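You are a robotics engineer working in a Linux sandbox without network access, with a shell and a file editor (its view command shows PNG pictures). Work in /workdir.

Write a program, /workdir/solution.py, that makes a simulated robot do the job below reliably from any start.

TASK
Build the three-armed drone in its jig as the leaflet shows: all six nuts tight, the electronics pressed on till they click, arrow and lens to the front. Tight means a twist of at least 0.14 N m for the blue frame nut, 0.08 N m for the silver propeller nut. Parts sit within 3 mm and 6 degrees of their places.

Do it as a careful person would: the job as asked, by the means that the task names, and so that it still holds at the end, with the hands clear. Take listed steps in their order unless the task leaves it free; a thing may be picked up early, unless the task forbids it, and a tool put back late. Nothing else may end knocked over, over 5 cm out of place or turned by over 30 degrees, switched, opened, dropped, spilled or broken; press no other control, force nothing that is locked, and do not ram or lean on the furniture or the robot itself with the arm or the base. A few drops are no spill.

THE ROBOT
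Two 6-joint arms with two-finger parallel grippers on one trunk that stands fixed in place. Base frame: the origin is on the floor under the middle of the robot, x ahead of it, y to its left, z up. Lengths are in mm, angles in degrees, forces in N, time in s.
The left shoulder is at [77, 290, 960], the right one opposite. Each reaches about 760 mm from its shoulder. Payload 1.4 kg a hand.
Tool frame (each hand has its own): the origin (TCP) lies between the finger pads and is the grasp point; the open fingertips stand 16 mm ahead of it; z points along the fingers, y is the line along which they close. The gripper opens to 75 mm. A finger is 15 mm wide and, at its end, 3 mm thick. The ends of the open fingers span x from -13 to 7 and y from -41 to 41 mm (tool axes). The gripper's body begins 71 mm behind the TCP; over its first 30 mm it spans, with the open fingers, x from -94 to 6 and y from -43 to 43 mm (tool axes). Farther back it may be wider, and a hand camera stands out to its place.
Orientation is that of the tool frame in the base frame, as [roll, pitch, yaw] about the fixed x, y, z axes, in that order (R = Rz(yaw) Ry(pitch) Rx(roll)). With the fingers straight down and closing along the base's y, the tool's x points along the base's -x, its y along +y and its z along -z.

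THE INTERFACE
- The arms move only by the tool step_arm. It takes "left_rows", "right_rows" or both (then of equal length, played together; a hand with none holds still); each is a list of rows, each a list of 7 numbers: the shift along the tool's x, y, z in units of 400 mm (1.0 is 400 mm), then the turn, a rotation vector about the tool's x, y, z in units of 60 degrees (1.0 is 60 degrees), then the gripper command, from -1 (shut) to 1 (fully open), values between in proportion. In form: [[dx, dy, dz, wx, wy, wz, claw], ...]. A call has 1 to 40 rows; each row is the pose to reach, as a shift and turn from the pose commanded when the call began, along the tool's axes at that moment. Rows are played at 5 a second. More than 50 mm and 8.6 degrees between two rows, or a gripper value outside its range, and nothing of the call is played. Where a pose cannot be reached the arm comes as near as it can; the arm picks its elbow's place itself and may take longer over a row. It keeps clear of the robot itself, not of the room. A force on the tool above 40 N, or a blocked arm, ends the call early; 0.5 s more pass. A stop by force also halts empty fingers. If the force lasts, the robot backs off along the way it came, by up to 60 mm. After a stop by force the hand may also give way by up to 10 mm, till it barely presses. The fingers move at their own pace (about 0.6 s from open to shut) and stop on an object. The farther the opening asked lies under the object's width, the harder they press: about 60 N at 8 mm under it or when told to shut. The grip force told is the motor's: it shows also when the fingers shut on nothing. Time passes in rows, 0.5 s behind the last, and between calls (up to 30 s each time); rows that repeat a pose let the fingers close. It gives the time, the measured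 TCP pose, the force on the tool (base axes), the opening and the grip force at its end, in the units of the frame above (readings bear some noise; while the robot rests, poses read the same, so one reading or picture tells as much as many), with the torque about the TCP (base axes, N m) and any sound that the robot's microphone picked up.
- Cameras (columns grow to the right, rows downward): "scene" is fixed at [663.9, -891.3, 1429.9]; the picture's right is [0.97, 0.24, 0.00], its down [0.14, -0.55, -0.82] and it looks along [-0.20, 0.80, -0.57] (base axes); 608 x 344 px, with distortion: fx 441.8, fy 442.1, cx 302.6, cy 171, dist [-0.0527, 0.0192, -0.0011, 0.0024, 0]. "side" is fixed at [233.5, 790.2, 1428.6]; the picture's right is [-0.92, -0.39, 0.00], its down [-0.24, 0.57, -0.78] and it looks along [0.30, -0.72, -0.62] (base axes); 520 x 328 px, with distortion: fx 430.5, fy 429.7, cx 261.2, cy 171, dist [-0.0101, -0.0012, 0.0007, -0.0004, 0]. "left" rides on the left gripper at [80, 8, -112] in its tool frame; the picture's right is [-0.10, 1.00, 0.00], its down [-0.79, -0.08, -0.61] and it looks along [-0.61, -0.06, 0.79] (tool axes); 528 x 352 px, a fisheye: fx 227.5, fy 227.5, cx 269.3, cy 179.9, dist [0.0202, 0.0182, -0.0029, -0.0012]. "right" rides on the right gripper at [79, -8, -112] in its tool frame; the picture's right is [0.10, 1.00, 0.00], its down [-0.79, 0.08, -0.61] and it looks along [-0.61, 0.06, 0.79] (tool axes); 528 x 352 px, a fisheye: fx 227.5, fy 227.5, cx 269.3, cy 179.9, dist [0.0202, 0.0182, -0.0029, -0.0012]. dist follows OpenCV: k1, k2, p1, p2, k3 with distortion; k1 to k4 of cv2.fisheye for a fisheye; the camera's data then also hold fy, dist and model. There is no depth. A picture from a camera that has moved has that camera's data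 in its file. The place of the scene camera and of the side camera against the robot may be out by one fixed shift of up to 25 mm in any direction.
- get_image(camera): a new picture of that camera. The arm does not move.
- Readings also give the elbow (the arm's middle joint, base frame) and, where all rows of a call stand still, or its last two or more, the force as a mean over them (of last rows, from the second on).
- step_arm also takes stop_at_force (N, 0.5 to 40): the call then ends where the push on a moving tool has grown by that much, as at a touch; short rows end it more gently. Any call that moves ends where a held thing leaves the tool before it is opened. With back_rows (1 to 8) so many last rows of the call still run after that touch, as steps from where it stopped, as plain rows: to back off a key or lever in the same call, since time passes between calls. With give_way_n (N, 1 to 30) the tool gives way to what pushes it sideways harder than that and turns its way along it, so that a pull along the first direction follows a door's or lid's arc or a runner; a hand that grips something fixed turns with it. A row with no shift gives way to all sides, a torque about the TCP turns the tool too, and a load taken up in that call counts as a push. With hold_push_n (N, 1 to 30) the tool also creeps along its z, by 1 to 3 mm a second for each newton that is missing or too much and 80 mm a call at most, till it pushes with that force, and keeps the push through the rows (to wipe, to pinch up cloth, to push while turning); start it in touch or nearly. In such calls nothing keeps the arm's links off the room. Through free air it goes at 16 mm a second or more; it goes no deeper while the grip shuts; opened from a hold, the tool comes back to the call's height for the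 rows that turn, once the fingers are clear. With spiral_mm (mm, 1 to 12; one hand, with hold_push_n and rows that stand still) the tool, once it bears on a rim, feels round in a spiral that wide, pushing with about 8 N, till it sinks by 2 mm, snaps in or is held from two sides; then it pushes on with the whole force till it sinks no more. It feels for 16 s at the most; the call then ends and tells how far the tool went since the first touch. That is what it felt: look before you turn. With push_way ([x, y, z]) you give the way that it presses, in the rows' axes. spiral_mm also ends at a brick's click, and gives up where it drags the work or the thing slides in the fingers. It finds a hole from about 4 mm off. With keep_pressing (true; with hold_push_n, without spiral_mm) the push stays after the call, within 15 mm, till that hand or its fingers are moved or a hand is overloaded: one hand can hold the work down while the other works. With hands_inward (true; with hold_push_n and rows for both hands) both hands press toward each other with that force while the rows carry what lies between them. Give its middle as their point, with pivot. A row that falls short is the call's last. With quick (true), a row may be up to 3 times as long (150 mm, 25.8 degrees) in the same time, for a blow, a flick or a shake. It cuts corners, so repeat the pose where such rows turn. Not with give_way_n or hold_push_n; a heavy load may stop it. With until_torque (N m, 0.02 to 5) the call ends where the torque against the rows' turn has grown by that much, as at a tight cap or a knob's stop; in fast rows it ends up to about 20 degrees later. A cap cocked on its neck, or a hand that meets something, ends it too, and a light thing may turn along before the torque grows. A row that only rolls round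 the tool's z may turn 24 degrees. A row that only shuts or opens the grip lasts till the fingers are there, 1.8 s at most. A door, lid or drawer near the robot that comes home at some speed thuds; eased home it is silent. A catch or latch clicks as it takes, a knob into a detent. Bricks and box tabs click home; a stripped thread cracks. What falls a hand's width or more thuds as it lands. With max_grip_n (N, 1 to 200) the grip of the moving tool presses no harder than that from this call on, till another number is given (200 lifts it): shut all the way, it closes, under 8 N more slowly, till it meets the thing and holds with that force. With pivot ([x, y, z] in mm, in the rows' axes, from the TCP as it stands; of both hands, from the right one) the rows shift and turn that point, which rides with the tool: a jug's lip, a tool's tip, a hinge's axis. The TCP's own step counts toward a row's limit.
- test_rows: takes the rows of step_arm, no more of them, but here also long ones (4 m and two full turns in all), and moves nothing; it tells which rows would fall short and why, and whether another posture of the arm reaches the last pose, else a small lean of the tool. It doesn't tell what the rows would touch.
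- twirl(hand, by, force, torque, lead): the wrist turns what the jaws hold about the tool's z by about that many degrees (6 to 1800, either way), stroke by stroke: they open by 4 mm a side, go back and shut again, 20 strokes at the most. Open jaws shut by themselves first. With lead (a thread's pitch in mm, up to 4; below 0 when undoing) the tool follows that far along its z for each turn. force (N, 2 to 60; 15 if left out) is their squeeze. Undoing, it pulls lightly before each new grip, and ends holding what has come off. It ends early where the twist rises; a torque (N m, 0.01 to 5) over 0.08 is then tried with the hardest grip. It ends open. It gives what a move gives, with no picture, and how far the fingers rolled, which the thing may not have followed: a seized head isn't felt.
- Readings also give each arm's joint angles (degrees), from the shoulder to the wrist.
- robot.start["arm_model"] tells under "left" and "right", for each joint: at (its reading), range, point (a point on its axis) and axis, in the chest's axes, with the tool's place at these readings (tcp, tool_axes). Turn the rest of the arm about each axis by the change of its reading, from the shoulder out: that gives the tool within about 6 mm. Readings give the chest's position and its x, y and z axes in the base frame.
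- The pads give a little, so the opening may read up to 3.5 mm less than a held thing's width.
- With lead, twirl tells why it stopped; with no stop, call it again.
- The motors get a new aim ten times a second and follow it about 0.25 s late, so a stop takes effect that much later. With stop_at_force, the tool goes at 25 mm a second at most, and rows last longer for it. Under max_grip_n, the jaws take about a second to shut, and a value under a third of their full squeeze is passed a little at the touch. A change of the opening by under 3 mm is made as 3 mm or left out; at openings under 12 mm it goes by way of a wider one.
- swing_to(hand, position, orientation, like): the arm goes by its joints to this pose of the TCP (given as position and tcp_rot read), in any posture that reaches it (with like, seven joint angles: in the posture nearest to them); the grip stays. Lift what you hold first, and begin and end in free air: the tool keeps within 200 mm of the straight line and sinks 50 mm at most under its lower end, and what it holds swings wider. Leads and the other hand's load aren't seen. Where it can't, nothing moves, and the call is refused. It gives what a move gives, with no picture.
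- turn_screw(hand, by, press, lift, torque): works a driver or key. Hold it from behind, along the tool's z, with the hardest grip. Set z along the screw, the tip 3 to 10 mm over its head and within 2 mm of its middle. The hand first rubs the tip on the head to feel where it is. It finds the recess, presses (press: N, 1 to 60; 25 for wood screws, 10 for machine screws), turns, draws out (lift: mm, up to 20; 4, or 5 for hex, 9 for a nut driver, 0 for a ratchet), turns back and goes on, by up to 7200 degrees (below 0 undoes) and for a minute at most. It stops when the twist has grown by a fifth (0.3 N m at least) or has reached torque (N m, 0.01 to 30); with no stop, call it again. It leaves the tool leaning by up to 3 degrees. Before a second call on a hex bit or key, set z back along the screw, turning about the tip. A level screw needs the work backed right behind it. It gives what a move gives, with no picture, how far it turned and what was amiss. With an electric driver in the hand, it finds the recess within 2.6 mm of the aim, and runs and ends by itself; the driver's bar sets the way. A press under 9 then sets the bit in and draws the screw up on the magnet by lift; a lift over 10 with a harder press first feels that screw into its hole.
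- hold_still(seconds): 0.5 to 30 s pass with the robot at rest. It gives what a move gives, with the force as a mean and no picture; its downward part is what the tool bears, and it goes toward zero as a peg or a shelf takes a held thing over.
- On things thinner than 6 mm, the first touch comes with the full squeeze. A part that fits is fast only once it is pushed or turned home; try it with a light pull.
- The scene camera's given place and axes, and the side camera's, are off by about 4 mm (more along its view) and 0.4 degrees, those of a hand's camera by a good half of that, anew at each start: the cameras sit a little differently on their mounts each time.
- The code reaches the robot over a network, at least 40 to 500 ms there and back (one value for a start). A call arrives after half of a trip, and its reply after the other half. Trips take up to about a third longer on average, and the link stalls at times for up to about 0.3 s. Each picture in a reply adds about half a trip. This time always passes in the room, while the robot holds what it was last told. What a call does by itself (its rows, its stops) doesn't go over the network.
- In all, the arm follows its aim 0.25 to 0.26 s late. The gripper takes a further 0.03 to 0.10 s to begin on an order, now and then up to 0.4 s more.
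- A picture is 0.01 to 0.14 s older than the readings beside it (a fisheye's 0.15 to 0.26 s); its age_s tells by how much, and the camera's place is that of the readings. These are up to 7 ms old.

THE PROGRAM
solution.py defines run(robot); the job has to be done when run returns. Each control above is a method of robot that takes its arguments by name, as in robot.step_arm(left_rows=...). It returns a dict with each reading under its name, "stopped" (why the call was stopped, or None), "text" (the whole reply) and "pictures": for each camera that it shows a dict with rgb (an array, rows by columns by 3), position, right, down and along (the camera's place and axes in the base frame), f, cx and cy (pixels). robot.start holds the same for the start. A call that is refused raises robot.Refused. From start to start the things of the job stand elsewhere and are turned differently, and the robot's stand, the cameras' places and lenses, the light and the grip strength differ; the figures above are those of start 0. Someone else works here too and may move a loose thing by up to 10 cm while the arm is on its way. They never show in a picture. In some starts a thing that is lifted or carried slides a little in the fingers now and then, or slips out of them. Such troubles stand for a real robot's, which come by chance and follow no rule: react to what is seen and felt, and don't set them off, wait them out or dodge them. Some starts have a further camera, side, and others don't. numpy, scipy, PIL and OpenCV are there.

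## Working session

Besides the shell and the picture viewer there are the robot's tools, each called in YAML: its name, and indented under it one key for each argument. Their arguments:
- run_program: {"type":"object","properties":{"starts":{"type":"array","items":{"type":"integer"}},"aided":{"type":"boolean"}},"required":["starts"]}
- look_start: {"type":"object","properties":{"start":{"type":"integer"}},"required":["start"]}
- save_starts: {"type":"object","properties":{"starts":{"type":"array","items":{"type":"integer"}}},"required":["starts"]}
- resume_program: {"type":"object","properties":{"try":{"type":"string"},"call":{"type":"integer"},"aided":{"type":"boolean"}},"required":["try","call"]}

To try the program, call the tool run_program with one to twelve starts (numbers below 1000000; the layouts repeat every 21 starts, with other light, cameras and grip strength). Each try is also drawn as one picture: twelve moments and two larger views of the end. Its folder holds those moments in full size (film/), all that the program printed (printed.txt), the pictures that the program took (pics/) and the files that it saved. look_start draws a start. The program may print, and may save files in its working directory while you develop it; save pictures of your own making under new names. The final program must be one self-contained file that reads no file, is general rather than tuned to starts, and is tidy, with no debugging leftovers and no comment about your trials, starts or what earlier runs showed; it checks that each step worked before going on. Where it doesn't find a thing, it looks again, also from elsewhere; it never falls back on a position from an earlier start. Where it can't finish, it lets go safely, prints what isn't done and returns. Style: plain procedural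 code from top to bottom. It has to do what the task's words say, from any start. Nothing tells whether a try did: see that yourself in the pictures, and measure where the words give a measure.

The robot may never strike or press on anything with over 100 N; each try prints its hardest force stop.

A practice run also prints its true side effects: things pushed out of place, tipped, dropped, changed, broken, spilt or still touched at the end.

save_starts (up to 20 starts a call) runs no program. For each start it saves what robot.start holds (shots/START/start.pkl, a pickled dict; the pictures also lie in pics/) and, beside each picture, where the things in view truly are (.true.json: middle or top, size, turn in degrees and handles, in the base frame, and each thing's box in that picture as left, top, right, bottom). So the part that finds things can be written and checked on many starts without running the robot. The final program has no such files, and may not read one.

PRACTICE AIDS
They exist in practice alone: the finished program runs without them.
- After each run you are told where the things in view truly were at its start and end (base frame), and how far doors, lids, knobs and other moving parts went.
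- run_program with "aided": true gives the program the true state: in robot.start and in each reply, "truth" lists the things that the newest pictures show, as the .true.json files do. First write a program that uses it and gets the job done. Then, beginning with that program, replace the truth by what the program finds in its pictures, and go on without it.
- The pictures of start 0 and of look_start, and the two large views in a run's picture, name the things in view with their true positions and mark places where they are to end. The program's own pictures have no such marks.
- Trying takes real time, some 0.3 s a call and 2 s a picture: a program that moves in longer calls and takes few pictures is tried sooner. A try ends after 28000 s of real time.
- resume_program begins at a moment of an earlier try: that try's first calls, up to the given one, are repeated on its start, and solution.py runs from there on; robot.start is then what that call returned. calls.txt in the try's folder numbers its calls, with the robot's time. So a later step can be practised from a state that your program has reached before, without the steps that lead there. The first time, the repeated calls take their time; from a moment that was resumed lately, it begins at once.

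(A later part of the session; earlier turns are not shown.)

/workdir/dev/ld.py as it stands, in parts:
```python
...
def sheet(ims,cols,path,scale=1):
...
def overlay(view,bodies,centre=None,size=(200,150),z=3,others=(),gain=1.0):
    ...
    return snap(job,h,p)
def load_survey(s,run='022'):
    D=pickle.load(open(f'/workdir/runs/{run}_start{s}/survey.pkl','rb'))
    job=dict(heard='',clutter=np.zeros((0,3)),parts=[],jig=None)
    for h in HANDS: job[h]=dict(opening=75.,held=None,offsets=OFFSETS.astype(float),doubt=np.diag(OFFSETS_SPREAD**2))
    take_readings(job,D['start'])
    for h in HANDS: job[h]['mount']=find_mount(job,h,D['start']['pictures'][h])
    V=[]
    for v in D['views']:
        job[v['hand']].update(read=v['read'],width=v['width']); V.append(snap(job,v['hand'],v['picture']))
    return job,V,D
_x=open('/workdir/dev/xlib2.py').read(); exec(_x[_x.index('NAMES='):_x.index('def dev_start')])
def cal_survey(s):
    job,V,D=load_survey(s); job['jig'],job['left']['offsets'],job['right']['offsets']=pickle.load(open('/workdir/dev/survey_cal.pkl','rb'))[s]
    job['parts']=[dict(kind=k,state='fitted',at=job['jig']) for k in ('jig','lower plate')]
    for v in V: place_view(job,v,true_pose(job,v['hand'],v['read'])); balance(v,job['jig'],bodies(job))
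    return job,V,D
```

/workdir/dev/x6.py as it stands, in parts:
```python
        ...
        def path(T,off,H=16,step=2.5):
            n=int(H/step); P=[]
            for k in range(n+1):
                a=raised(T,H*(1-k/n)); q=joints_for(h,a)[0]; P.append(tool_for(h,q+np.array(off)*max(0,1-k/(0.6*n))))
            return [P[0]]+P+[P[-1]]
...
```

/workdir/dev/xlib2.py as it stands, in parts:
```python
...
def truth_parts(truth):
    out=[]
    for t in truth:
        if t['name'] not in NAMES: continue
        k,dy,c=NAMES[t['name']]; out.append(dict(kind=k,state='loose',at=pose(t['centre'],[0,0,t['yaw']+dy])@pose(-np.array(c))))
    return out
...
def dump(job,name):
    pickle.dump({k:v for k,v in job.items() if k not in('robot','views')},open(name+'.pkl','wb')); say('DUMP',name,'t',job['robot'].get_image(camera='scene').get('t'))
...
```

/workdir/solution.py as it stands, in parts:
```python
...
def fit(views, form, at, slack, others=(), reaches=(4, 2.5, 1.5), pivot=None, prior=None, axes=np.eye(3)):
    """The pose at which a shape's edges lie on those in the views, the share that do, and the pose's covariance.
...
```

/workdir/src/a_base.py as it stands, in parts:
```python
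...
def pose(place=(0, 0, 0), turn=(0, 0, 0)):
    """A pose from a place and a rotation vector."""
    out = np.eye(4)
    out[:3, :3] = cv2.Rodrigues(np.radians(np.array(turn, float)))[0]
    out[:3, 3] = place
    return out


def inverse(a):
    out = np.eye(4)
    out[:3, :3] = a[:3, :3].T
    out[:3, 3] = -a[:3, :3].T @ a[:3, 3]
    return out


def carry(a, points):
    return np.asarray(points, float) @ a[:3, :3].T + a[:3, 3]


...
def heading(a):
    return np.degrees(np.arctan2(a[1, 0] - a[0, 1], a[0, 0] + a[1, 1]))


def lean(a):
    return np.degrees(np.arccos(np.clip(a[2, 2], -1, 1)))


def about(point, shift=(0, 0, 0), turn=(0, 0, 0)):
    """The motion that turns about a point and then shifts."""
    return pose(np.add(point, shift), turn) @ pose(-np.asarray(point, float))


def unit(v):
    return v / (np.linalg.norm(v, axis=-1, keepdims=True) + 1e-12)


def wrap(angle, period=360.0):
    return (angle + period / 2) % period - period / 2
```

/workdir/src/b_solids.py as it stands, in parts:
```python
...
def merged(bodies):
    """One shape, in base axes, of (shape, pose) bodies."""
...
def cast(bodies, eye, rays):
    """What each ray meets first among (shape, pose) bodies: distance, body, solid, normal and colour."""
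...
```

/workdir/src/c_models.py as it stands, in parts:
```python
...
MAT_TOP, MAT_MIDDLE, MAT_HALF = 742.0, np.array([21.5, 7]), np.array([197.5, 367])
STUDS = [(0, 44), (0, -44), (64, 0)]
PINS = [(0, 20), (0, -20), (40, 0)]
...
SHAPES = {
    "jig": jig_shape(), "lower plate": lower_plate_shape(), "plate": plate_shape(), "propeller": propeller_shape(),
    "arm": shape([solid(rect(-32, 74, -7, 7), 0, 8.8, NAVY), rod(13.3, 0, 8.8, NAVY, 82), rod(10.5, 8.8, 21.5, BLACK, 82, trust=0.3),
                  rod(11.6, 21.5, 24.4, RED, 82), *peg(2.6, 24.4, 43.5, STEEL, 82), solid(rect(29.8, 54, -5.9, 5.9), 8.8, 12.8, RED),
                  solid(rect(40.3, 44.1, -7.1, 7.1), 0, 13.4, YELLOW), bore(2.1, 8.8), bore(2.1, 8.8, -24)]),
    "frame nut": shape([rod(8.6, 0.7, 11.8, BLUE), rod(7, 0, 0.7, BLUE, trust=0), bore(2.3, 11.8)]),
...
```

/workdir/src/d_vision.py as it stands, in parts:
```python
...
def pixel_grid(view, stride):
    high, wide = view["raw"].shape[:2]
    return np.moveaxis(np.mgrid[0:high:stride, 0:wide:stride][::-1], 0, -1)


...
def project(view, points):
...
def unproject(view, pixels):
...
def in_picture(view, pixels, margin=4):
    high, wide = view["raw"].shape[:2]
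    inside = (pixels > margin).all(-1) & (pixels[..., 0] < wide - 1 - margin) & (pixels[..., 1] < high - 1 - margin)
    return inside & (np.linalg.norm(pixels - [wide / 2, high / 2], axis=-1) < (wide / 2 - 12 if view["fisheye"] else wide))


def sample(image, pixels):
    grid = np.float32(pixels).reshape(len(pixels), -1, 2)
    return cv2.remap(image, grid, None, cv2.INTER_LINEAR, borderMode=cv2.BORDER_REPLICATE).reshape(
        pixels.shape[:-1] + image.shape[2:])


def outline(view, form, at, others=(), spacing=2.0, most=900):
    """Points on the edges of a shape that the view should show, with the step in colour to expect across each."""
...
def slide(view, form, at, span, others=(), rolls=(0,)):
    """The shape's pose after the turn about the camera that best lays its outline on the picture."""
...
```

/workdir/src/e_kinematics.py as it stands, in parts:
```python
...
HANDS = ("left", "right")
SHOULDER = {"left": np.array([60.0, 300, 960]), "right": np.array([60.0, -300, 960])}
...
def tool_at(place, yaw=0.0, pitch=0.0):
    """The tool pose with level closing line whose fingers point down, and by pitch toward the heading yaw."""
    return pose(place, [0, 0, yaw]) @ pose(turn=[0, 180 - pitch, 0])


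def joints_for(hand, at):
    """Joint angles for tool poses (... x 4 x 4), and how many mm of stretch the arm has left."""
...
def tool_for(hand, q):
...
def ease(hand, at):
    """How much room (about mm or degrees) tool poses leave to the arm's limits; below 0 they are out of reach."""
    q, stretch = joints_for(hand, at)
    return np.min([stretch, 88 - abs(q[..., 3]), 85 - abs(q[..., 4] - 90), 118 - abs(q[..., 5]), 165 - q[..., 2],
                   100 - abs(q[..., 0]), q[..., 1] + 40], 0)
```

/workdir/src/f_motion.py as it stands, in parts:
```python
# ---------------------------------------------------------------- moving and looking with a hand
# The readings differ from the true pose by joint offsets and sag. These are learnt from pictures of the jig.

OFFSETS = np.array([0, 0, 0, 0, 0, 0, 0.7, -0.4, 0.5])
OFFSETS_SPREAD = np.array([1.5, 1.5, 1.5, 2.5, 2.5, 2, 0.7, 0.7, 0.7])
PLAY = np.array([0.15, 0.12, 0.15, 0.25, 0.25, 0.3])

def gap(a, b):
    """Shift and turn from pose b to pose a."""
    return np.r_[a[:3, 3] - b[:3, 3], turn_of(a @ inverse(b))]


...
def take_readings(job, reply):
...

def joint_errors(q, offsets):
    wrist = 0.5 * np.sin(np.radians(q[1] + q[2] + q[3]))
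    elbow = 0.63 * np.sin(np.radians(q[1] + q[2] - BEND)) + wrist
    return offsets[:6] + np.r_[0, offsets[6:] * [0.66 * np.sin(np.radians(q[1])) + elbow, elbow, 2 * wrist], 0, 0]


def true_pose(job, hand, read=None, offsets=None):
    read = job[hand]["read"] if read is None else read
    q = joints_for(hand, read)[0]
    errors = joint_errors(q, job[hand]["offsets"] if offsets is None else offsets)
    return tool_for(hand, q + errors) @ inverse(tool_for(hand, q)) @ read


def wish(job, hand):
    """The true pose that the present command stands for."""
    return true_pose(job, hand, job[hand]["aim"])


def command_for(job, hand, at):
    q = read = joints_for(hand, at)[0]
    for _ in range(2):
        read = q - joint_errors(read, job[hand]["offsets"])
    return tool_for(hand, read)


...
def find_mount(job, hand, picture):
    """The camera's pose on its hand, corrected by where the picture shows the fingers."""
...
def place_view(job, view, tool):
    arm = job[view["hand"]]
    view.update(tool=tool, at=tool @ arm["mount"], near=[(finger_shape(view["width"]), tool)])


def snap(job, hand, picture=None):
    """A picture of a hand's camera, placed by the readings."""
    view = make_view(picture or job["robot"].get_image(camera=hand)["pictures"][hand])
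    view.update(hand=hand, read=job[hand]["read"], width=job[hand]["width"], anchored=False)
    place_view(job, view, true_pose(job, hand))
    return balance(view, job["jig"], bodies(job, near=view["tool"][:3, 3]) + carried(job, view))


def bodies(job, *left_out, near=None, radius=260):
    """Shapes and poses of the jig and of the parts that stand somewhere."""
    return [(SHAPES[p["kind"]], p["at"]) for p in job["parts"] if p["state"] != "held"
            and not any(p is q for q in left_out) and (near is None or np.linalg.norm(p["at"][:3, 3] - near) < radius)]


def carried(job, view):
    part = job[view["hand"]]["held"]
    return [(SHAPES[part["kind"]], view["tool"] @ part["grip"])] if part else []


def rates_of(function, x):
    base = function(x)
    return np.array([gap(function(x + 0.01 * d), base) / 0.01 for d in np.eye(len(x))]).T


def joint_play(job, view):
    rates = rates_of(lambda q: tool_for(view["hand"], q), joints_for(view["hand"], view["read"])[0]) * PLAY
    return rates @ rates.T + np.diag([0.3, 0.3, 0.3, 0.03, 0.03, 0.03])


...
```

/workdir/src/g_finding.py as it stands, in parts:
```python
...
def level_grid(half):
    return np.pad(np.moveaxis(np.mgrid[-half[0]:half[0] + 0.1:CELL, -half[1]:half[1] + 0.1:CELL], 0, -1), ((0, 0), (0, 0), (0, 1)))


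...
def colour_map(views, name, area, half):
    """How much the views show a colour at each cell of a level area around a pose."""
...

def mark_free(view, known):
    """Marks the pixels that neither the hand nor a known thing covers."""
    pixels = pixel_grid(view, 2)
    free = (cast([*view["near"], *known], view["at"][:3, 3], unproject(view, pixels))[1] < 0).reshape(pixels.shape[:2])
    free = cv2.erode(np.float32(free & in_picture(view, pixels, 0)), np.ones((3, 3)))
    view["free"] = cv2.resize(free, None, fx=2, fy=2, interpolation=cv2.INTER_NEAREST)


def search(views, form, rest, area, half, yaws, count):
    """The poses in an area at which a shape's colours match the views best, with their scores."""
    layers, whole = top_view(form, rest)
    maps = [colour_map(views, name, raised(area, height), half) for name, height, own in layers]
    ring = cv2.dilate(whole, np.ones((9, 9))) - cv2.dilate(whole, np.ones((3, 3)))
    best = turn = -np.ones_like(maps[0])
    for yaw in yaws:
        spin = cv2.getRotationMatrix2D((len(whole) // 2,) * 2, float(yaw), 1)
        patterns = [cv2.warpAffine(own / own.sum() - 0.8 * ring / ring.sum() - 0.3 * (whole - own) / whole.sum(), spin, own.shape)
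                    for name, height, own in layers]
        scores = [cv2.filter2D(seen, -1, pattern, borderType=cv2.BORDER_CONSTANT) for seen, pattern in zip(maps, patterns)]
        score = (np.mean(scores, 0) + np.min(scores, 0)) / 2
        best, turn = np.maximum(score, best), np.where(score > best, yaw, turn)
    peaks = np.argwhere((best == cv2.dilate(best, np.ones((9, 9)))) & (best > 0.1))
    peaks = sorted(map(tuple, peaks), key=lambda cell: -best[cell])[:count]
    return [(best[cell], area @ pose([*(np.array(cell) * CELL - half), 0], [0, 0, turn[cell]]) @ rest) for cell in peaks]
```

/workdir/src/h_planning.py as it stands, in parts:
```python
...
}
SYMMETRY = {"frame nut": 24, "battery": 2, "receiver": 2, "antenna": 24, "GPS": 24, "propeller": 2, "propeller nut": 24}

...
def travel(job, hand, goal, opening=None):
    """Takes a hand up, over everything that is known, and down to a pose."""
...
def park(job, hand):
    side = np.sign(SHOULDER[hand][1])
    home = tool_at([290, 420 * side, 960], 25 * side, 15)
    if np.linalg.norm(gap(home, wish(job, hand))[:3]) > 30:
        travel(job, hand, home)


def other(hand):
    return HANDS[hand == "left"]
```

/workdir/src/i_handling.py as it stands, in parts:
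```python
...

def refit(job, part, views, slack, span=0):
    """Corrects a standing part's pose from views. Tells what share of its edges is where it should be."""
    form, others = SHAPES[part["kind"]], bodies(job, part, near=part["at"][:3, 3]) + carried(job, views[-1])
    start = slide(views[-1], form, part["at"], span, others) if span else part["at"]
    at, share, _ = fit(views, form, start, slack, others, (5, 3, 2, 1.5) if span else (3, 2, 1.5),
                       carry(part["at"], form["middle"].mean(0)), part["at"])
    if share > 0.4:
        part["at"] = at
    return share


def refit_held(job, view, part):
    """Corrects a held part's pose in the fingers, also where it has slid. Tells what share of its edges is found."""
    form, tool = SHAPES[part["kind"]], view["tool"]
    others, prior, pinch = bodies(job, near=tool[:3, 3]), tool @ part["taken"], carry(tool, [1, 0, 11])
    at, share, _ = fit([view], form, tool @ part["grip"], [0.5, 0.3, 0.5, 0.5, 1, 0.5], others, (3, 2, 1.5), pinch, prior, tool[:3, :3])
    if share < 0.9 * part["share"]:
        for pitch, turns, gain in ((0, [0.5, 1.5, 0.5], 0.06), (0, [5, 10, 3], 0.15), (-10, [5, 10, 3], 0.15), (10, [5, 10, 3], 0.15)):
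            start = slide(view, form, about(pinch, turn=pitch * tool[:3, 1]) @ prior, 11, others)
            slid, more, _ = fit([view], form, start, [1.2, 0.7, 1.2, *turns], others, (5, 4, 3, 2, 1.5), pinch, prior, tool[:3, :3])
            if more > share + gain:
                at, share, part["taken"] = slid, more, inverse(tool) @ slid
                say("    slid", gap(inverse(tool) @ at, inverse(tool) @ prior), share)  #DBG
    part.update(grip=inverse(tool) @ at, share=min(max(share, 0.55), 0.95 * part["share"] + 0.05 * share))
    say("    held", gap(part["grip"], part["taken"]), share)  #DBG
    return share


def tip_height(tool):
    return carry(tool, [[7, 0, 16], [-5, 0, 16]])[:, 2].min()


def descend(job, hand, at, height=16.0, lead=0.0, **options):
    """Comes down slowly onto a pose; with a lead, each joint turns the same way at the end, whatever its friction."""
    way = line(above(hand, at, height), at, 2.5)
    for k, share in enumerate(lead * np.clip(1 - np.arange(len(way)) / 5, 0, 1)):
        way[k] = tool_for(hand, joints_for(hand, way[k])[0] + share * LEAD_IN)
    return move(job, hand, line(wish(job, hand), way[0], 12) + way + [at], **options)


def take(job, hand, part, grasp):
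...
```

```bash
cd /workdir; cat > /tmp/j5.py <<'E'
exec(open('/workdir/dev/ld.py').read())
from scipy.optimize import least_squares
SS=pickle.load(open('/tmp/SS.pkl','rb'))
def sw(h,read): return pose(turn=[0,0,joints_for(h,read)[0][0]])
M={'none':lambda h,r,T,e:T,
 'base shift':lambda h,r,T,e:pose(e)@T,
 'tool shift':lambda h,r,T,e:T@pose(e),
 'swing shift':lambda h,r,T,e:pose(sw(h,r)[:3,:3]@e)@T,
 'tcp rot base':lambda h,r,T,e:about(T[:3,3],turn=e/4)@T,
 'tcp rot swing':lambda h,r,T,e:about(T[:3,3],turn=sw(h,r)[:3,:3]@e/4)@T,
 'tcp rot tool':lambda h,r,T,e:T@pose(turn=e/4),
 'base rot':lambda h,r,T,e:about(SHOULDER[h],turn=e/4)@T}
for name,f in M.items():
    out=[];X=[]
    for s,(true,S,cp,ca) in SS.items():
        for h in HANDS:
            L=[x for x in S if x[0]==h]
            if len(L)<7: continue
            def res(x): return np.concatenate([w@gap(true@q,f(h,read,true_pose(None,h,read,x[:9]),x[9:])) for _,read,q,w in L]+[(x[:9]-OFFSETS)/OFFSETS_SPREAD/3,x[9:]/20])
            R=least_squares(res,np.r_[OFFSETS,0,0,0]); out.append(np.mean(R.fun[:-12]**2)**.5); X.append(R.x)
    X=np.array(X); print(name,np.mean(out).round(3),np.max(out).round(2),'mean',X.mean(0).round(1),'sd',X.std(0).round(1))
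    if name in('base shift','tool shift','swing shift'): print(np.corrcoef(X.T)[9:,:6].round(1))
E
python3 /tmp/j5.py
```

```text
none 0.754 1.65 mean [ 0.4 -0.4  0.1  0.2 -0.6 -0.2  0.6 -0.6  1.   0.   0.   0. ] sd [0.6 2.5 2.9 2.5 1.3 1.7 0.7 0.7 0.4 0.  0.  0. ]
base shift 0.491 0.71 mean [ 0.1 -0.4  0.5 -0.2 -0.6 -0.5  0.5 -0.4  0.9  0.4  1.9  1.8] sd [0.5 0.5 0.5 1.9 1.3 1.7 0.2 0.4 0.3 8.2 1.9 2.8]
[[ 0.2  0.4 -0.2  0.9  0.   0. ]
 [ 0.3  0.1  0.  -0.1 -0.6 -0.3]
 [-0.3  0.5  0.7 -0.5  0.2 -0. ]]
tool shift 0.705 1.53 mean [ 0.3 -0.2  0.1  0.1 -0.6 -0.3  0.5 -0.5  0.7 -0.1  0.9 -1.4] sd [0.6 2.4 3.3 2.7 1.4 1.6 0.7 1.  0.4 0.9 1.4 1.7]
[[ 0.1 -0.7  0.8 -0.8 -0.1  0.1]
 [-0.  -0.   0.1 -0.1  0.4  0. ]
 [-0.1  0.5 -0.6  0.7 -0.  -0.1]]
swing shift 0.636 1.26 mean [ 0.2 -0.1  0.4 -0.3 -0.6 -0.4  0.4 -0.3  0.9 -0.   2.   2.7] sd [0.6 0.8 0.9 2.  1.3 1.7 0.3 0.5 0.2 6.  2.1 2.2]
[[-0.1  0.7 -0.7  0.9  0.  -0.1]
 [ 0.   0.2  0.   0.  -0.3 -0.4]
 [-0.3  0.1  0.4 -0.4  0.2 -0.1]]
tcp rot base 0.679 1.36 mean [ 0.4 -0.  -0.1  0.4 -0.5 -0.3  0.3 -0.6  1.  -0.2 -1.1 -0.4] sd [0.6 1.5 2.2 1.6 1.3 1.8 0.4 1.  0.6 1.1 3.1 2.1]
tcp rot swing 0.648 1.27 mean [ 0.4 -0.5  0.2  0.  -0.5 -0.4  0.5 -0.4  0.9 -0.4  0.6 -1. ] sd [0.6 0.8 1.7 0.9 1.2 1.7 0.3 1.5 0.8 1.5 5.  2.1]
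tcp rot tool 0.696 1.54 mean [ 0.3 -0.3 -0.1  0.2 -0.5  0.6  0.5 -0.4  0.8  0.5  0.2 -3.5] sd [0.6 2.4 3.  2.3 1.4 2.1 0.7 1.  0.5 0.9 1.4 5.9]
base rot 0.665 1.59 mean [ 0.2  0.4  0.1  0.1 -0.6 -0.2  0.5 -0.4  0.9 -0.6 -3.3  0.9] sd [0.3 3.1 2.7 2.4 1.3 1.6 0.6 0.7 0.3 1.8 2.6 1.4]
```

```bash
cd /workdir; cat > /tmp/j6.py <<'E'
exec(open('/workdir/dev/ld.py').read())
from scipy.optimize import least_squares
SS=pickle.load(open('/tmp/SS.pkl','rb'))
SP=np.array([.7,.7,.7,2.5,2,2,.3,.4,.4,12,4,4]); O=np.array([0,-.4,.5,0,-.5,-.4,.5,-.4,.9,0,2,2])
E={};X=[]
for s,(true,S,cp,ca) in SS.items():
    st=pickle.load(open(f'/workdir/shots/{s}/start.pkl','rb')); j={k:{} for k in HANDS}; take_readings(j,st)
    for h in HANDS:
        L=[x for x in S if x[0]==h]
        if len(L)<7: continue
        tp=lambda read,x: pose(x[9:])@true_pose(None,h,read,x[:9])
        def res(x): return np.concatenate([w@gap(true@q,tp(read,x)) for _,read,q,w in L]+[(x-O)/SP/1.5])
        x=least_squares(res,O).x; sg=np.sign(SHOULDER[h][1]); X.append(x)
        for n,T in dict(start=j[h]['read'],a=tool_at([450,300*sg,850]),b=tool_at([450,100*sg,800]),c=tool_at([350,300*sg,960]),d=tool_at([500,0,780],-30*sg,20)).items():
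            E.setdefault((n,h),[]).append(gap(tp(T,x),T)[:3])
for k,v in sorted(E.items()): print(k,np.mean(v,0).round(1),np.std(v,0).round(1))
X=np.array(X); print(X.mean(0).round(2),X.std(0).round(2))
E
python3 /tmp/j6.py
```

```text
('a', 'left') [ 0.4  0.8 -0.2] [0.5 1.  0.5]
('a', 'right') [-1.2 -0.8 -0. ] [1.4 0.8 0.6]
('b', 'left') [ 0.1  2.6 -0.9] [0.9 3.3 0.6]
('b', 'right') [-0.6  0.4 -0.8] [1.6 3.4 0.9]
('c', 'left') [1.2 0.8 0.8] [0.8 1.  0.4]
('c', 'right') [-0.9 -1.   0.7] [1.5 1.5 0.7]
('d', 'left') [-1.1  4.1 -3.2] [1.4 4.5 2.7]
('d', 'right') [-1.3  0.5 -0.4] [1.9 4.3 3. ]
('start', 'left') [ 1.8 -0.7  1. ] [1.6 2.8 0.8]
('start', 'right') [-1.   0.4  0.8] [1.9 3.9 1. ]
[ 0.04 -0.36  0.52 -0.22 -0.64 -0.5   0.51 -0.41  0.91  0.45  1.96  1.86] [0.47 0.23 0.21 1.75 1.34 1.67 0.06 0.09 0.11 8.22 1.75 1.51]
```

```bash
cd /workdir; python3 - <<'E'
p='src/f_motion.py'; s=open(p).read()
s=s.replace('''# The readings differ from the true pose by joint offsets and sag. These are learnt from pictures of the jig.

OFFSETS = np.array([0, 0, 0, 0, 0, 0, 0.7, -0.4, 0.5])
OFFSETS_SPREAD = np.array([1.5, 1.5, 1.5, 2.5, 2.5, 2, 0.7, 0.7, 0.7])
''','''# The readings differ from the true pose by six joint offsets, sag at three joints and a shift of the whole arm.
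# One Kalman filter learns these for both arms, and the jig's x, y and heading, from pictures of the jig.

ERRORS = np.array([0, -0.35, 0.5, 0, 0, 0, 0.5, -0.4, 0.9, 0, 0, 1.5])
ERRORS_SPREAD = np.array([0.7, 0.5, 0.5, 2.2, 1.8, 2, 0.2, 0.2, 0.25, 15, 8, 4])
ERRORS_DRIFT = np.array([0.04, 0.04, 0.04, 0.08, 0.08, 0.08, 0.02, 0.02, 0.02, 0.15, 0.15, 0.15])
OWN = {"left": slice(3, 15), "right": slice(15, 27)}
''')
old=s[s.index('def true_pose('):s.index('def wish(')]
s=s.replace(old,'''def true_pose(job, hand, read=None, model=None):
    read, errors = job[hand]["read"] if read is None else read, (job["model"] if model is None else model)[OWN[hand]]
    q = joints_for(hand, read)[0]
    return pose(errors[9:]) @ tool_for(hand, q + joint_errors(q, errors)) @ inverse(tool_for(hand, q)) @ read


''')
s=s.replace('''def joint_errors(q, offsets):''','''def joint_errors(q, errors):''').replace("return offsets[:6] + np.r_[0, offsets[6:] *","return errors[:6] + np.r_[0, errors[6:9] *")
s=s.replace('''    q = read = joints_for(hand, at)[0]
    for _ in range(2):
        read = q - joint_errors(read, job[hand]["offsets"])
''','''    errors = job["model"][OWN[hand]]
    q = read = joints_for(hand, pose(-errors[9:]) @ at)[0]
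    for _ in range(2):
        read = q - joint_errors(read, errors)
''')
s=s[:s.index('def joint_play(')]+'''def learn(job, mismatch, cov):
    """Updates the model so that a pair of poses that depend on it agrees, unless they are far too far apart."""
    rates = rates_of(lambda model: mismatch(model)[0], job["model"]) - rates_of(lambda model: mismatch(model)[1], job["model"])
    error, weight = gap(*mismatch(job["model"])), np.linalg.inv(rates @ job["doubt"] @ rates.T + cov)
    if error @ weight @ error < 60:
        gain = job["doubt"] @ rates.T @ weight
        job.update(model=job["model"] - gain @ error, doubt=job["doubt"] - gain @ rates @ job["doubt"])
    else: say("OUTLIER", error)  #DBG


def jig_pose(model):
    return pose([model[0], model[1], MAT_TOP + 1], [0, 0, model[2]])


def fitted(job):
    return [(SHAPES[p["kind"]], p["at"]) for p in job["parts"] if p["state"] == "fitted"]


def sight_jig(job, view, wide=False):
    """The tool pose at which the jig and the drone lie on a picture, its covariance and the share of edges found."""
    form, at = merged([(SHAPES["jig"], job["jig"]), *fitted(job)]), np.eye(4)
    others = [(SHAPES[p["kind"]], p["at"]) for p in job["parts"] if p["state"] == "loose"] + carried(job, view)
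    if len(outline(view, form, at, others)["edge"]) < 90:
        return view["tool"], None, 0
    start = slide(view, form, at, *((36, others, (-5, -2.5, 0, 2.5, 5)) if wide else (8, others)))
    found, share, cov = fit([view], form, start, [12, 12, 12, 5, 5, 5] if wide else [2, 2, 2, 0.7, 0.7, 0.7], others,
                            (8, 6, 4, 3, 2, 1.5) if wide else (4, 3, 2, 1.5), view["tool"][:3, 3], at)
    return inverse(found) @ view["tool"], 6 * cov, share


def anchor(job, view, wide=False):
    """Places a view by the jig, if it shows, and learns from that. Tells whether it did."""
    tool, cov, share = sight_jig(job, view, wide)
    if share > 0.5:
        hand, seen = view["hand"], inverse(job["jig"]) @ tool
        play = rates_of(lambda q: tool_for(hand, q), joints_for(hand, view["read"])[0]) * PLAY
        job["doubt"][OWN[hand], OWN[hand]] += np.diag(ERRORS_DRIFT ** 2)
        learn(job, lambda model: (jig_pose(model) @ seen, true_pose(job, hand, view["read"], model)),
              cov + play @ play.T + np.diag([0.2, 0.2, 0.2, 0.02, 0.02, 0.02]))
        place_view(job, view, tool)
        view["seen"] = seen
    return share > 0.5


def observe(job, hand):
    view = snap(job, hand)
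    anchor(job, view)
    return view
'''
s=s.replace(''', width=job[hand]["width"], anchored=False)''',''', width=job[hand]["width"], seen=None)''')
s=s.replace('''    """Shapes and poses of the jig and of the parts that stand somewhere."""
    return [(SHAPES[p["kind"]], p["at"]) for p in job["parts"] if p["state"] != "held"
            and not any(p is q for q in left_out) and (near is None or np.linalg.norm(p["at"][:3, 3] - near) < radius)]
''','''    """Shapes and poses of the jig and of the parts that stand somewhere."""
    out = [(SHAPES[p["kind"]], p["at"]) for p in job["parts"] if p["state"] != "held"
           and not any(p is q for q in left_out) and (near is None or np.linalg.norm(p["at"][:3, 3] - near) < radius)]
    return out if job["jig"] is None else [(SHAPES["jig"], job["jig"])] + out
''')
open(p,'w').write(s)

p='src/g_finding.py'; s=open(p).read()
old=s[s.index('def mark_free('):s.index('def search(')]
s=s.replace(old,'''def mask_out(view, known):
    """Takes the pixels that known things cover out of the view's free ones."""
    if "free" not in view:
        pixels = pixel_grid(view, 2)
        view.update(rays=unproject(view, pixels), free=np.float32(in_picture(view, pixel_grid(view, 1), 1)))
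    high, wide = view["free"].shape
    clear = np.float32(cast(known, view["at"][:3, 3], view["rays"])[1] < 0).reshape((high + 1) // 2, -1)
    view["free"] *= cv2.resize(cv2.erode(clear, np.ones((3, 3))), (wide, high), interpolation=cv2.INTER_NEAREST)


''')
s+='''

def refit(job, part, views, slack, span=0):
    """Corrects a standing part's pose from views. Tells what share of its edges is where it should be."""
    form, others = SHAPES[part["kind"]], bodies(job, part, near=part["at"][:3, 3]) + carried(job, views[-1])
    start = slide(views[-1], form, part["at"], span, others) if span else part["at"]
    at, share, _ = fit(views, form, start, slack, others, (5, 3, 2, 1.5) if span else (3, 2, 1.5),
                       carry(part["at"], form["middle"].mean(0)), part["at"])
    if share > 0.4:
        part["at"] = at
    return share


def best_views(views, form, at):
    """The three views that show a shape best, the best one last."""
    points = carry(at, form["middle"])

    def worth(view):
        to = view["at"][:3, 3] - points
        return np.mean(sample(view["free"], project(view, points)) * to[:, 2] / np.linalg.norm(to, axis=1) ** 3)
    ranked = sorted(views, key=worth)[-3:]
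    return [view for view in ranked if worth(view) >= 0.3 * worth(ranked[-1])]


def missing(job, kind):
    return KIT[kind] - sum(part["kind"] == kind for part in job["parts"])


def find_parts(job, views, area, half):
    """Looks in the views for the parts whose place is not known."""
    for view in views:
        view.pop("free", None)
        mask_out(view, view["near"] + bodies(job) + carried(job, view))
    for kind in KIT:
        form, found = SHAPES[kind], []
        if missing(job, kind):
            period = 360 // SYMMETRY.get(kind, 1)
            for score, at in search(views, form, np.eye(4), area, half, range(0, period, 15 if form["radius"].max() < 40 else 8), missing(job, kind) + 2):
                part = dict(kind=kind, at=at, state="loose")
                share = refit(job, part, best_views(views, form, at), [4, 4, 5, 3, 3, 8] if kind == "plate" else [4, 4, 1, 1, 1, 8], 4)
                found.append((score + share, score, share, part))
        for _, score, share, part in sorted(found, key=lambda entry: -entry[0]):
            apart = all(np.linalg.norm(carry(p["at"], form["middle"]).mean(0) - carry(part["at"], form["middle"]).mean(0)) > 15 for p in job["parts"] if p["kind"] == kind)
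            take = missing(job, kind) and share > 0.45 and score > 0.2 and apart
            say("  found" if take else "     no", kind, score, share, part["at"][:3, 3], heading(part["at"]), lean(part["at"]))  #DBG
            if take:
                job["parts"].append(part)
                for view in views:
                    mask_out(view, [(form, part["at"])])
'''
open(p,'w').write(s)
p='src/i_handling.py'; s=open(p).read()
s=s.replace(s[s.index('def refit(job'):s.index('def refit_held')],'')
open(p,'w').write(s)
p='src/h_planning.py'; s=open(p).read()
l=s[s.index('SYMMETRY = '):]; l=l[:l.index('\n')+1]
s=s.replace(l,''); open(p,'w').write(s)
p='src/c_models.py'; s=open(p).read()
s=s.replace('STUDS = [',l+'''KIT = {"arm": 3, "plate": 1, "propeller": 3, "battery": 1, "controller": 1, "camera": 1, "frame nut": 3, "receiver": 1,
       "antenna": 1, "GPS": 1, "propeller nut": 3}
STUDS = [''',1)
open(p,'w').write(s)
E
cat > src/j_survey.py <<'E'

# ---------------------------------------------------------------- looking round

def begin(robot):
    """The job's record: the hands, the model of their errors, and the parts found so far."""
    job = dict(robot=robot, heard="", jig=None, parts=[], clutter=np.zeros((0, 3)), model=np.r_[0, 0, 0, ERRORS, ERRORS],
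               doubt=np.diag(np.r_[30, 30, 8, ERRORS_SPREAD, ERRORS_SPREAD] ** 2), left={}, right={})
    take_readings(job, robot.start)
    for hand in HANDS:
        job[hand].update(aim=job[hand]["read"], opening=75.0, held=None, mount=find_mount(job, hand, robot.start["pictures"][hand]))
        level = tool_at(SHOULDER[hand] + [390, 0, -110])
        learn(job, lambda model: (level, true_pose(job, hand, level, model)), np.diag([2, 2, 1, 1e4, 1e4, 1e4]))
    return job


def bearing(hand, point):
    return np.degrees(np.arctan2(point[1] - SHOULDER[hand][1], point[0] - SHOULDER[hand][0]))


def nearer_hand(point):
    return HANDS[bool(point[1] < 0)]


def look_at(job, hand, point, distance=270, twist=0, pitch=-5):
    """Takes a hand to where its camera shows a point clear of the fingers, about as asked, and takes a picture."""
    asked = [(d, slant, t, p) for d in range(distance, 560, 25) for slant in (10, 18, 25) for t in (twist, twist / 2, 0)
             for p in range(-20, 46, 5)]
    asked.sort(key=lambda a: (a[0] - distance) / 4 + abs(a[1] - 14) + abs(a[2] - twist) + abs(a[3] - pitch))
    for d, slant, t, p in asked:
        at = tool_at(point, bearing(hand, point) + t, p) @ pose(
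            [d * np.sin(np.radians(slant)) - 80, 0, 112 - d * np.cos(np.radians(slant))])
        if at[2, 3] > MAT_TOP + 115 and ease(hand, at) > 10:
            break
    park(job, other(hand))
    travel(job, hand, at, 75)
    return snap(job, hand)


def set_jig(job, at):
    job.update(jig=at, parts=[dict(kind="lower plate", state="fitted", at=at)])


def find_jig(job):
    """Looks for the jig from several places. Tells whether it was found."""
    stand = merged([(SHAPES["jig"], np.eye(4)), (SHAPES["lower plate"], np.eye(4))])
    for point in ([450, 60], [450, -60], [430, 300], [430, -300], [600, 150], [600, -150], [280, 100], [280, -100]):
        view, found = look_at(job, nearer_hand(point), [*point, MAT_TOP], 320), []
        mask_out(view, view["near"])
        for score, at in search([view], stand, np.eye(4), pose([*point, MAT_TOP + 1]), (250, 250), range(0, 360, 8), 2):
            for turn in (0, 180):
                set_jig(job, at @ pose(turn=[0, 0, turn]))
                tool, cov, share = sight_jig(job, view, True)
                found.append((share, view["tool"] @ inverse(tool) @ job["jig"], job["jig"]))
                say("jig?", score, share, job["jig"][:3, 3], heading(job["jig"]))  #DBG
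        share, _, at = max(found, key=lambda entry: entry[0], default=(0, None, None))
        if share > 0.7:
            job["model"][:3] = at[0, 3], at[1, 3], heading(at)
            set_jig(job, at)
            return True
        job.update(jig=None, parts=[])
    return False


def survey(job, spots=((-70, 170), (-330, -165, 0, 165, 330)), **more):
    """Pictures of the whole mat and its surroundings."""
    points = [carry(job["jig"], [x, y, 0]) for k, y in enumerate(spots[1]) for x in spots[0][::(-1) ** k]]
    views = []
    for hand in HANDS:
        for point in points:
            if nearer_hand(point) == hand:
                views.append(look_at(job, hand, point, **more))
                anchor(job, views[-1])
    return views


def calibrate(job):
    """Learns the jig's place and the arms' errors from pictures of the jig, taken in different postures."""
    views = []
    for hand in HANDS:
        for k, (distance, twist, pitch) in enumerate(((270, 0, 0), (240, 75, -5), (240, -75, -5), (240, 0, 40))):
            views.append(look_at(job, hand, carry(job["jig"], [20, 0, 0]), distance, twist, pitch))
            anchor(job, views[-1], wide=k < 3)
            set_jig(job, jig_pose(job["model"]))
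    job["doubt"][:3], job["doubt"][:, :3] = 0, 0
    for view in views:
        if view["seen"] is not None:
            place_view(job, view, job["jig"] @ view["seen"])
    return [view for view in views if view["seen"] is not None]


def table_area(job):
    return job["jig"] @ pose([52, 0, -1]), (240, 430)


def find_clutter(job, views):
    """Notes where wood lies on the mat that is not the jig: the plate's rest."""
    area = job["jig"] @ pose([*MAT_MIDDLE, 7])
    wood = cv2.morphologyEx(colour_map(views, "wood", area, MAT_HALF - 8), cv2.MORPH_OPEN, np.ones((2, 2)))
    job["clutter"] = carry(area, level_grid(MAT_HALF - 8)[wood > 0.5])
E
cat > /tmp/d.py <<'E'
exec(open('/workdir/dev/ld.py').read())
import time
_say=say; LOG=[]
def say(*a): LOG.append(a)
for s in map(int,sys.argv[1:]):
    D=pickle.load(open(f'/workdir/runs/022_start{s}/survey.pkl','rb')); t=time.process_time(); LOG.clear()
    class R: start=D['start']
    job=begin(R); true=pickle.load(open('/tmp/SS.pkl','rb'))[s][0]
    at=pose([6,-5,0])@true@pose(turn=[0,0,3]); job['model'][:3]=at[0,3],at[1,3],heading(at); set_jig(job,at); V=[]
    for k,r in enumerate(D['views']):
        job[r['hand']].update(read=r['read'],width=r['width']); v=snap(job,r['hand'],r['picture']); anchor(job,v,k%10<3); set_jig(job,jig_pose(job['model'])); V.append(v)
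    for v in V: place_view(job,v,job['jig']@v['seen'] if v['seen'] is not None else true_pose(job,v['hand'],v['read']))
    _say('==',s,gap(job['jig'],true),time.process_time()-t)
    find_parts(job,V,*table_area(job)); T=truth_parts(D['truth'])
    for a in LOG:
        if a[0]=='OUTLIER': _say(*a); continue
        d=min([(np.linalg.norm(p['at'][:2,3]-a[4][:2]),wrap(heading(p['at'])-a[5],360/SYMMETRY.get(a[1],1))) for p in T if p['kind']==a[1]],default=None)
        good=d is None or (d[0]<6 and abs(d[1])<8)
        if (a[0]=='  found' and (not good or a[2]<0.4 or a[3]<0.65)) or (a[0]!='  found' and ((d and good) or a[2]+a[3]>0.75)): _say(*a,d and np.round(d))
    _say('missing',[k for k in KIT if missing(job,k)],time.process_time()-t)
    pickle.dump((job['parts'],job['jig']),open(f'/tmp/found{s}.pkl','wb'))
E
(OMP_NUM_THREADS=1 python3 /tmp/d.py 0 1 2 4 5 8 > /tmp/o1 2>&1 & OMP_NUM_THREADS=1 python3 /tmp/d.py 9 13 16 17 18 19 > /tmp/o2 2>&1; wait); cat /tmp/o1 /tmp/o2
```

```text
== 0 [0.67 0.83 0.   0.   0.   0.22] 2.47
  found propeller 0.69 0.62 [ 490.03 -364.51  738.59] 169.67 0.58 [ 3. -2.]
     no receiver 0.8 0.37 [676.72 134.98 742.  ] 90.04 0.0 None
     no propeller nut 0.62 0.41 [373.53 274.1  742.04] 1.19 0.07 [352.  -6.]
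     no propeller nut 0.62 0.36 [372.6  304.77 742.  ] 0.04 0.0 [369.  -5.]
     no propeller nut 0.65 0.31 [534.88 -97.12 742.  ] 0.04 0.0 [1. 6.]
     no propeller nut 0.72 0.22 [ 307.08 -383.27  742.  ] 0.04 0.0 [358.   6.]
     no propeller nut 0.68 0.23 [ 566.91 -137.09  742.  ] 0.04 0.0 [1. 6.]
missing ['receiver', 'propeller nut'] 8.24
== 1 [ 0.6  -0.21  0.    0.    0.    0.25] 2.35
  found receiver 0.82 0.48 [663.33 -68.17 740.85] 98.57 0.17 None
  found propeller nut 0.79 0.59 [668.81   2.71 741.45] -0.44 0.27 [2. 6.]
  found propeller nut 0.83 0.52 [579.8  -59.03 742.37] 1.83 0.15 [ 1. -7.]
     no propeller nut 0.75 0.4 [ 606.45 -101.82  742.  ] -0.11 0.0 [ 2. -6.]
     no propeller nut 0.69 0.4 [373.89 305.68 742.12] -2.31 0.08 [418.  -3.]
     no propeller nut 0.7 0.2 [ 305.9  -383.24  742.  ] -0.11 0.0 [413.  -6.]
missing ['propeller nut'] 7.91
== 2 [0.84 0.8  0.   0.   0.   0.18] 2.41
  found arm 0.49 0.56 [ 521.7  -203.77  738.81] -74.92 0.74 [ 4. -0.]
  found controller 0.72 0.55 [618.02 342.23 741.43] -50.0 0.3 [3. 1.]
  found propeller nut 0.78 0.5 [585.97 -25.61 742.43] 0.22 0.06 [1. 6.]
  found propeller nut 0.8 0.46 [546.34 -63.66 742.45] 0.89 0.13 [ 1. -5.]
     no propeller nut 0.69 0.21 [ 306.49 -382.97  742.  ] -0.1 0.0 [400.  -4.]
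     no propeller nut 0.7 0.17 [667.33  94.4  742.  ] -0.1 0.0 [144.   6.]
     no propeller nut 0.64 0.12 [671.45 164.39 742.  ] -0.1 0.0 [208.   6.]
missing ['propeller nut'] 8.05
== 4 [-0.34 -0.39  0.    0.    0.    0.02] 2.42
     no plate 0.74 0.4 [412.27 202.41 741.89] 47.7 5.06 [ 2. -4.]
  found receiver 0.71 0.53 [704.6    2.24 741.74] 93.93 0.33 None
  found GPS 0.68 0.54 [705.82 -78.36 741.32] -0.07 0.02 None
     no GPS 0.68 0.21 [ 440.5  -122.09  742.  ] -0.11 0.0 None
     no GPS 0.56 0.28 [ 504.5  -122.21  742.  ] -0.11 0.0 None
  found propeller nut 0.76 0.6 [ 575.   -213.61  741.97] 0.02 0.32 [ 2. -1.]
  found propeller nut 0.73 0.48 [ 541.21 -166.07  742.16] 0.09 0.17 [ 1. -6.]
     no propeller nut 0.8 0.26 [ 307.81 -477.83  742.  ] -0.11 0.0 [377.  -1.]
     no propeller nut 0.83 0.2 [ 308.06 -345.83  742.  ] -0.11 0.0 [296.  -6.]
     no propeller nut 0.73 0.1 [ 320.16 -297.86  742.  ] -0.11 0.0 [259.  -6.]
missing ['plate', 'propeller nut'] 8.37
== 5 [-0.04  0.72  0.    0.    0.   -0.06] 2.6
  found plate 0.74 0.61 [402.9  337.06 744.21] 68.67 4.13 [ 2. -2.]
     no GPS 0.51 0.27 [502.6  -23.26 742.  ] -0.13 0.0 None
  found propeller nut 0.67 0.59 [660.81  48.59 741.91] -1.01 0.33 [ 0. -5.]
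  found propeller nut 0.7 0.52 [576.44 -60.68 741.91] -2.85 0.05 [ 1. -4.]
     no propeller nut 0.78 0.18 [668.99 146.36 742.  ] -0.13 0.0 [98. -6.]
     no propeller nut 0.69 0.21 [ 305.78 -380.81  742.  ] -0.13 0.0 [385.   3.]
     no propeller nut 0.68 0.13 [ 670.25 -173.64  742.  ] -0.13 0.0 [118.   3.]
missing ['propeller nut'] 8.53
== 8 [-1.14 -1.27  0.    0.    0.   -0.32] 2.17
     no plate 0.72 0.43 [269.47 429.65 739.  ] -139.21 2.6 [   1. -180.]
  found camera 0.44 0.53 [256.55 123.99 742.28] -177.22 0.71 [   2. -180.]
     no frame nut 0.14 0.79 [181.11 109.51 742.1 ] 45.53 0.12 [1. 0.]
  found propeller nut 0.73 0.48 [595.47 133.6  741.25] 43.07 0.12 [ 1. -0.]
     no propeller nut 0.67 0.39 [575.77  -7.25 742.  ] 44.99 0.0 [3. 3.]
     no propeller nut 0.66 0.36 [520.61  25.28 742.  ] 44.99 0.0 [2. 1.]
     no propeller nut 0.62 0.34 [281.65 383.1  742.  ] 44.99 0.0 [400.  -2.]
     no propeller nut 0.61 0.23 [268.88 -39.75 742.  ] 44.99 0.0 [262.   1.]
missing ['plate', 'frame nut', 'propeller nut'] 7.85
== 9 [ 1.32 -0.7   0.    0.    0.    0.55] 2.36
     no plate 0.61 0.39 [443.39 230.36 742.  ] -0.02 0.0 [10.  0.]
  found propeller 0.81 0.55 [ 421.69 -426.29  740.93] -1.52 1.35 [ 2. -1.]
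     no GPS 0.63 0.17 [441.26 -75.64 742.  ] -0.02 0.0 None
     no propeller nut 0.73 0.45 [ 589.54 -170.15  741.35] 2.68 0.25 [ 2. -3.]
     no propeller nut 0.77 0.19 [ 307.1  -431.58  742.  ] -0.02 0.0 [380.   4.]
     no propeller nut 0.73 0.19 [ 307.15 -313.58  742.  ] -0.02 0.0 [300.   4.]
     no propeller nut 0.66 0.24 [459.41 274.35 742.  ] -0.02 0.0 [426.   4.]
     no propeller nut 0.67 0.19 [ 761.19 -223.78  742.  ] -0.02 0.0 [169.   4.]
missing ['propeller nut'] 7.88
== 13 [-0.31 -0.75  0.    0.    0.    0.09] 2.31
     no GPS 0.63 0.16 [ 440.54 -121.78  742.  ] -0.14 0.0 None
  found propeller nut 0.72 0.48 [ 612.47 -141.61  741.89] -0.31 0.27 [1. 5.]
  found propeller nut 0.73 0.46 [ 649.51 -124.67  742.05] 0.46 0.2 [1. 1.]
     no propeller nut 0.82 0.21 [ 307.67 -477.45  742.  ] -0.14 0.0 [355.  -1.]
     no propeller nut 0.69 0.18 [ 471.78 -433.86  742.  ] -0.14 0.0 [208.  -1.]
     no propeller nut 0.7 0.07 [479.43 238.13 742.  ] -0.14 0.0 [400.   1.]
missing ['propeller nut'] 7.9
== 16 [0.6  0.6  0.   0.   0.   0.11] 2.48
     no plate 0.56 0.28 [375.5  322.81 742.  ] 63.91 0.0 [10. -2.]
  found controller 0.73 0.61 [553.52 293.57 743.91] -146.6 0.61 [ 1. -0.]
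     no GPS 0.48 0.44 [408.56 306.56 741.21] 3.52 0.35 None
     no propeller nut 0.73 0.44 [575.72 -29.99 742.17] 2.0 0.3 [0. 5.]
     no propeller nut 0.66 0.42 [ 557.54 -103.32  741.54] 1.0 0.32 [ 1. -5.]
     no propeller nut 0.7 0.21 [ 306.42 -383.09  742.  ] -0.09 0.0 [376.  -4.]
     no propeller nut 0.65 0.24 [761.31 202.22 742.  ] -0.09 0.0 [214.  -4.]
     no propeller nut 0.66 0.21 [ 760.71 -191.78  742.  ] -0.09 0.0 [211.  -4.]
missing ['plate', 'propeller nut'] 8.55
== 17 [0.53 0.11 0.   0.   0.   0.23] 2.45
  found propeller nut 0.75 0.5 [645.01   9.42 741.64] 0.49 0.18 [1. 5.]
     no propeller nut 0.78 0.44 [587.27 -16.91 742.06] -1.88 0.17 [ 0. -3.]
     no propeller nut 0.65 0.41 [533.22 325.43 742.33] 0.39 0.09 [335.   5.]
     no propeller nut 0.69 0.36 [420.68 322.78 742.  ] 0.07 0.0 [378.  -5.]
     no propeller nut 0.75 0.13 [ 717.23 -112.85  742.  ] 0.07 0.0 [142.   5.]
missing ['propeller nut'] 8.64
== 18 [-0.69  0.85  0.    0.    0.   -0.16] 1.65
  found arm 0.51 0.63 [533.27 125.3  743.88] -46.11 0.6 [2. 0.]
  found plate 0.59 0.55 [119.32 512.25 743.34] -119.42 0.96 [1. 0.]
  found propeller 0.61 0.59 [703.42  90.73 741.54] -142.87 0.62 [ 3. -0.]
  found receiver 0.88 0.62 [527.37 516.22 742.24] -162.58 0.21 None
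     no antenna 0.69 0.17 [264.21 558.97 742.  ] 44.72 0.0 None
  found propeller nut 0.7 0.61 [234.58 510.66 741.75] 44.57 0.02 [250.   5.]
     no propeller nut 0.7 0.44 [563.87 452.37 742.  ] 44.43 0.14 [2. 6.]
     no propeller nut 0.73 0.19 [203.41 560.67 742.  ] 44.72 0.0 [297.   5.]
     no propeller nut 0.78 0.09 [291.47 639.44 742.  ] 44.72 0.0 [273.   5.]
missing ['antenna', 'propeller nut'] 7.07
== 19 [-1.05 -0.31  0.    0.    0.   -0.03] 2.27
     no plate 0.67 0.4 [478.18 353.99 745.93] -95.96 1.19 [  4. 178.]
  found propeller 0.65 0.5 [ 520.48 -359.12  739.74] 20.31 0.47 [ 3. -2.]
     no receiver 0.86 0.4 [608.61 168.37 742.  ] 89.87 0.0 None
     no propeller nut 0.68 0.43 [666.95 -54.34 741.36] -1.74 0.27 [ 1. -3.]
     no propeller nut 0.69 0.22 [ 305.39 -382.96  742.  ] -0.13 0.0 [382.  -2.]
     no propeller nut 0.63 0.27 [548.05 -87.5  742.  ] -0.13 0.0 [ 4. -2.]
     no propeller nut 0.63 0.26 [372.92 304.89 742.  ] -0.13 0.0 [417.  -3.]
     no propeller nut 0.63 0.19 [ 759.91 -149.97  742.  ] -0.13 0.0 [134.  -5.]
missing ['receiver', 'propeller nut'] 8.25
```

```bash
cd /workdir; python3 - <<'E'
p='dev/ld.py'; s=open(p).read()
s=s[:s.index('def load_survey')]+'''_x=open('/workdir/dev/xlib2.py').read(); exec(_x[_x.index('NAMES='):_x.index('def dev_start')])
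def cal_survey(s):
    import os
    f=f'/tmp/cal{s}.pkl'
    if os.path.exists(f): return pickle.load(open(f,'rb'))
    D=pickle.load(open(f'/workdir/runs/022_start{s}/survey.pkl','rb'))
    class R: start=D['start']
    job=begin(R); true=pickle.load(open('/workdir/dev/SS.pkl','rb'))[s][0]; del job['robot']
    at=pose([6,-5,0])@true@pose(turn=[0,0,3]); job['model'][:3]=at[0,3],at[1,3],heading(at); set_jig(job,at); V=[]
    for k,r in enumerate(D['views']):
        job[r['hand']].update(read=r['read'],width=r['width']); v=snap(job,r['hand'],r['picture']); anchor(job,v,k%10<3); set_jig(job,jig_pose(job['model'])); V.append(v)
    for v in V: place_view(job,v,job['jig']@v['seen'] if v['seen'] is not None else true_pose(job,v['hand'],v['read']))
    pickle.dump((job,V,dict(truth=D['truth'])),open(f,'wb')); return job,V,D
'''
open(p,'w').write(s)
E
cp /tmp/SS.pkl dev/; cat > /tmp/v.py <<'E'
exec(open('/workdir/dev/ld.py').read())
L=[]; f=SHAPES['propeller nut']
for s in (0,1,2,4,5,9,13,16,17,19):
    job,V,D=cal_survey(s)
    for p in truth_parts(D['truth']):
        if p['kind']!='propeller nut': continue
        c=p['at'][:3,3]+[0,0,8]
        for v in V:
            px=project(v,c); ray=unit(c-v['at'][:3,3])
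            if in_picture(v,px,24) and cast(v['near'],v['at'][:3,3],ray[None])[1][0]<0: L.append((np.linalg.norm(c-v['at'][:3,3]),v,p['at']))
L.sort(key=lambda a:a[0]); ims=[]
for d,v,at in L[:14]:
    a,sh,_=fit([v],f,slide(v,f,at,3),[2,2,.3,.3,.3,1]); say(d,sh,gap(a,at)[:2])
    ims+=[overlay(v,[],at[:3,3]+[0,0,8],(44,44),5),overlay(v,[(f,a)],at[:3,3]+[0,0,8],(44,44),5)]
sheet(ims,7,'/tmp/a.png')
E
python3 /tmp/v.py
```

```text
218.03 0.43 [ 0.39 -0.22]
218.89 0.41 [ 0.23 -0.33]
224.2 0.57 [-0.04 -0.88]
230.11 0.64 [ 0.39 -0.78]
235.86 0.59 [-0.1  -0.98]
236.48 0.49 [ 0.16 -0.73]
240.82 0.54 [-0.85 -0.95]
242.66 0.56 [0.7  0.63]
243.3 0.54 [-0.34 -1.35]
243.57 0.53 [ 1.35 -0.15]
246.82 0.36 [-0.26 -0.91]
248.07 0.3 [2.94 0.84]
248.25 0.43 [-1.52 -0.44]
248.63 0.67 [-0.12 -0.34]
```

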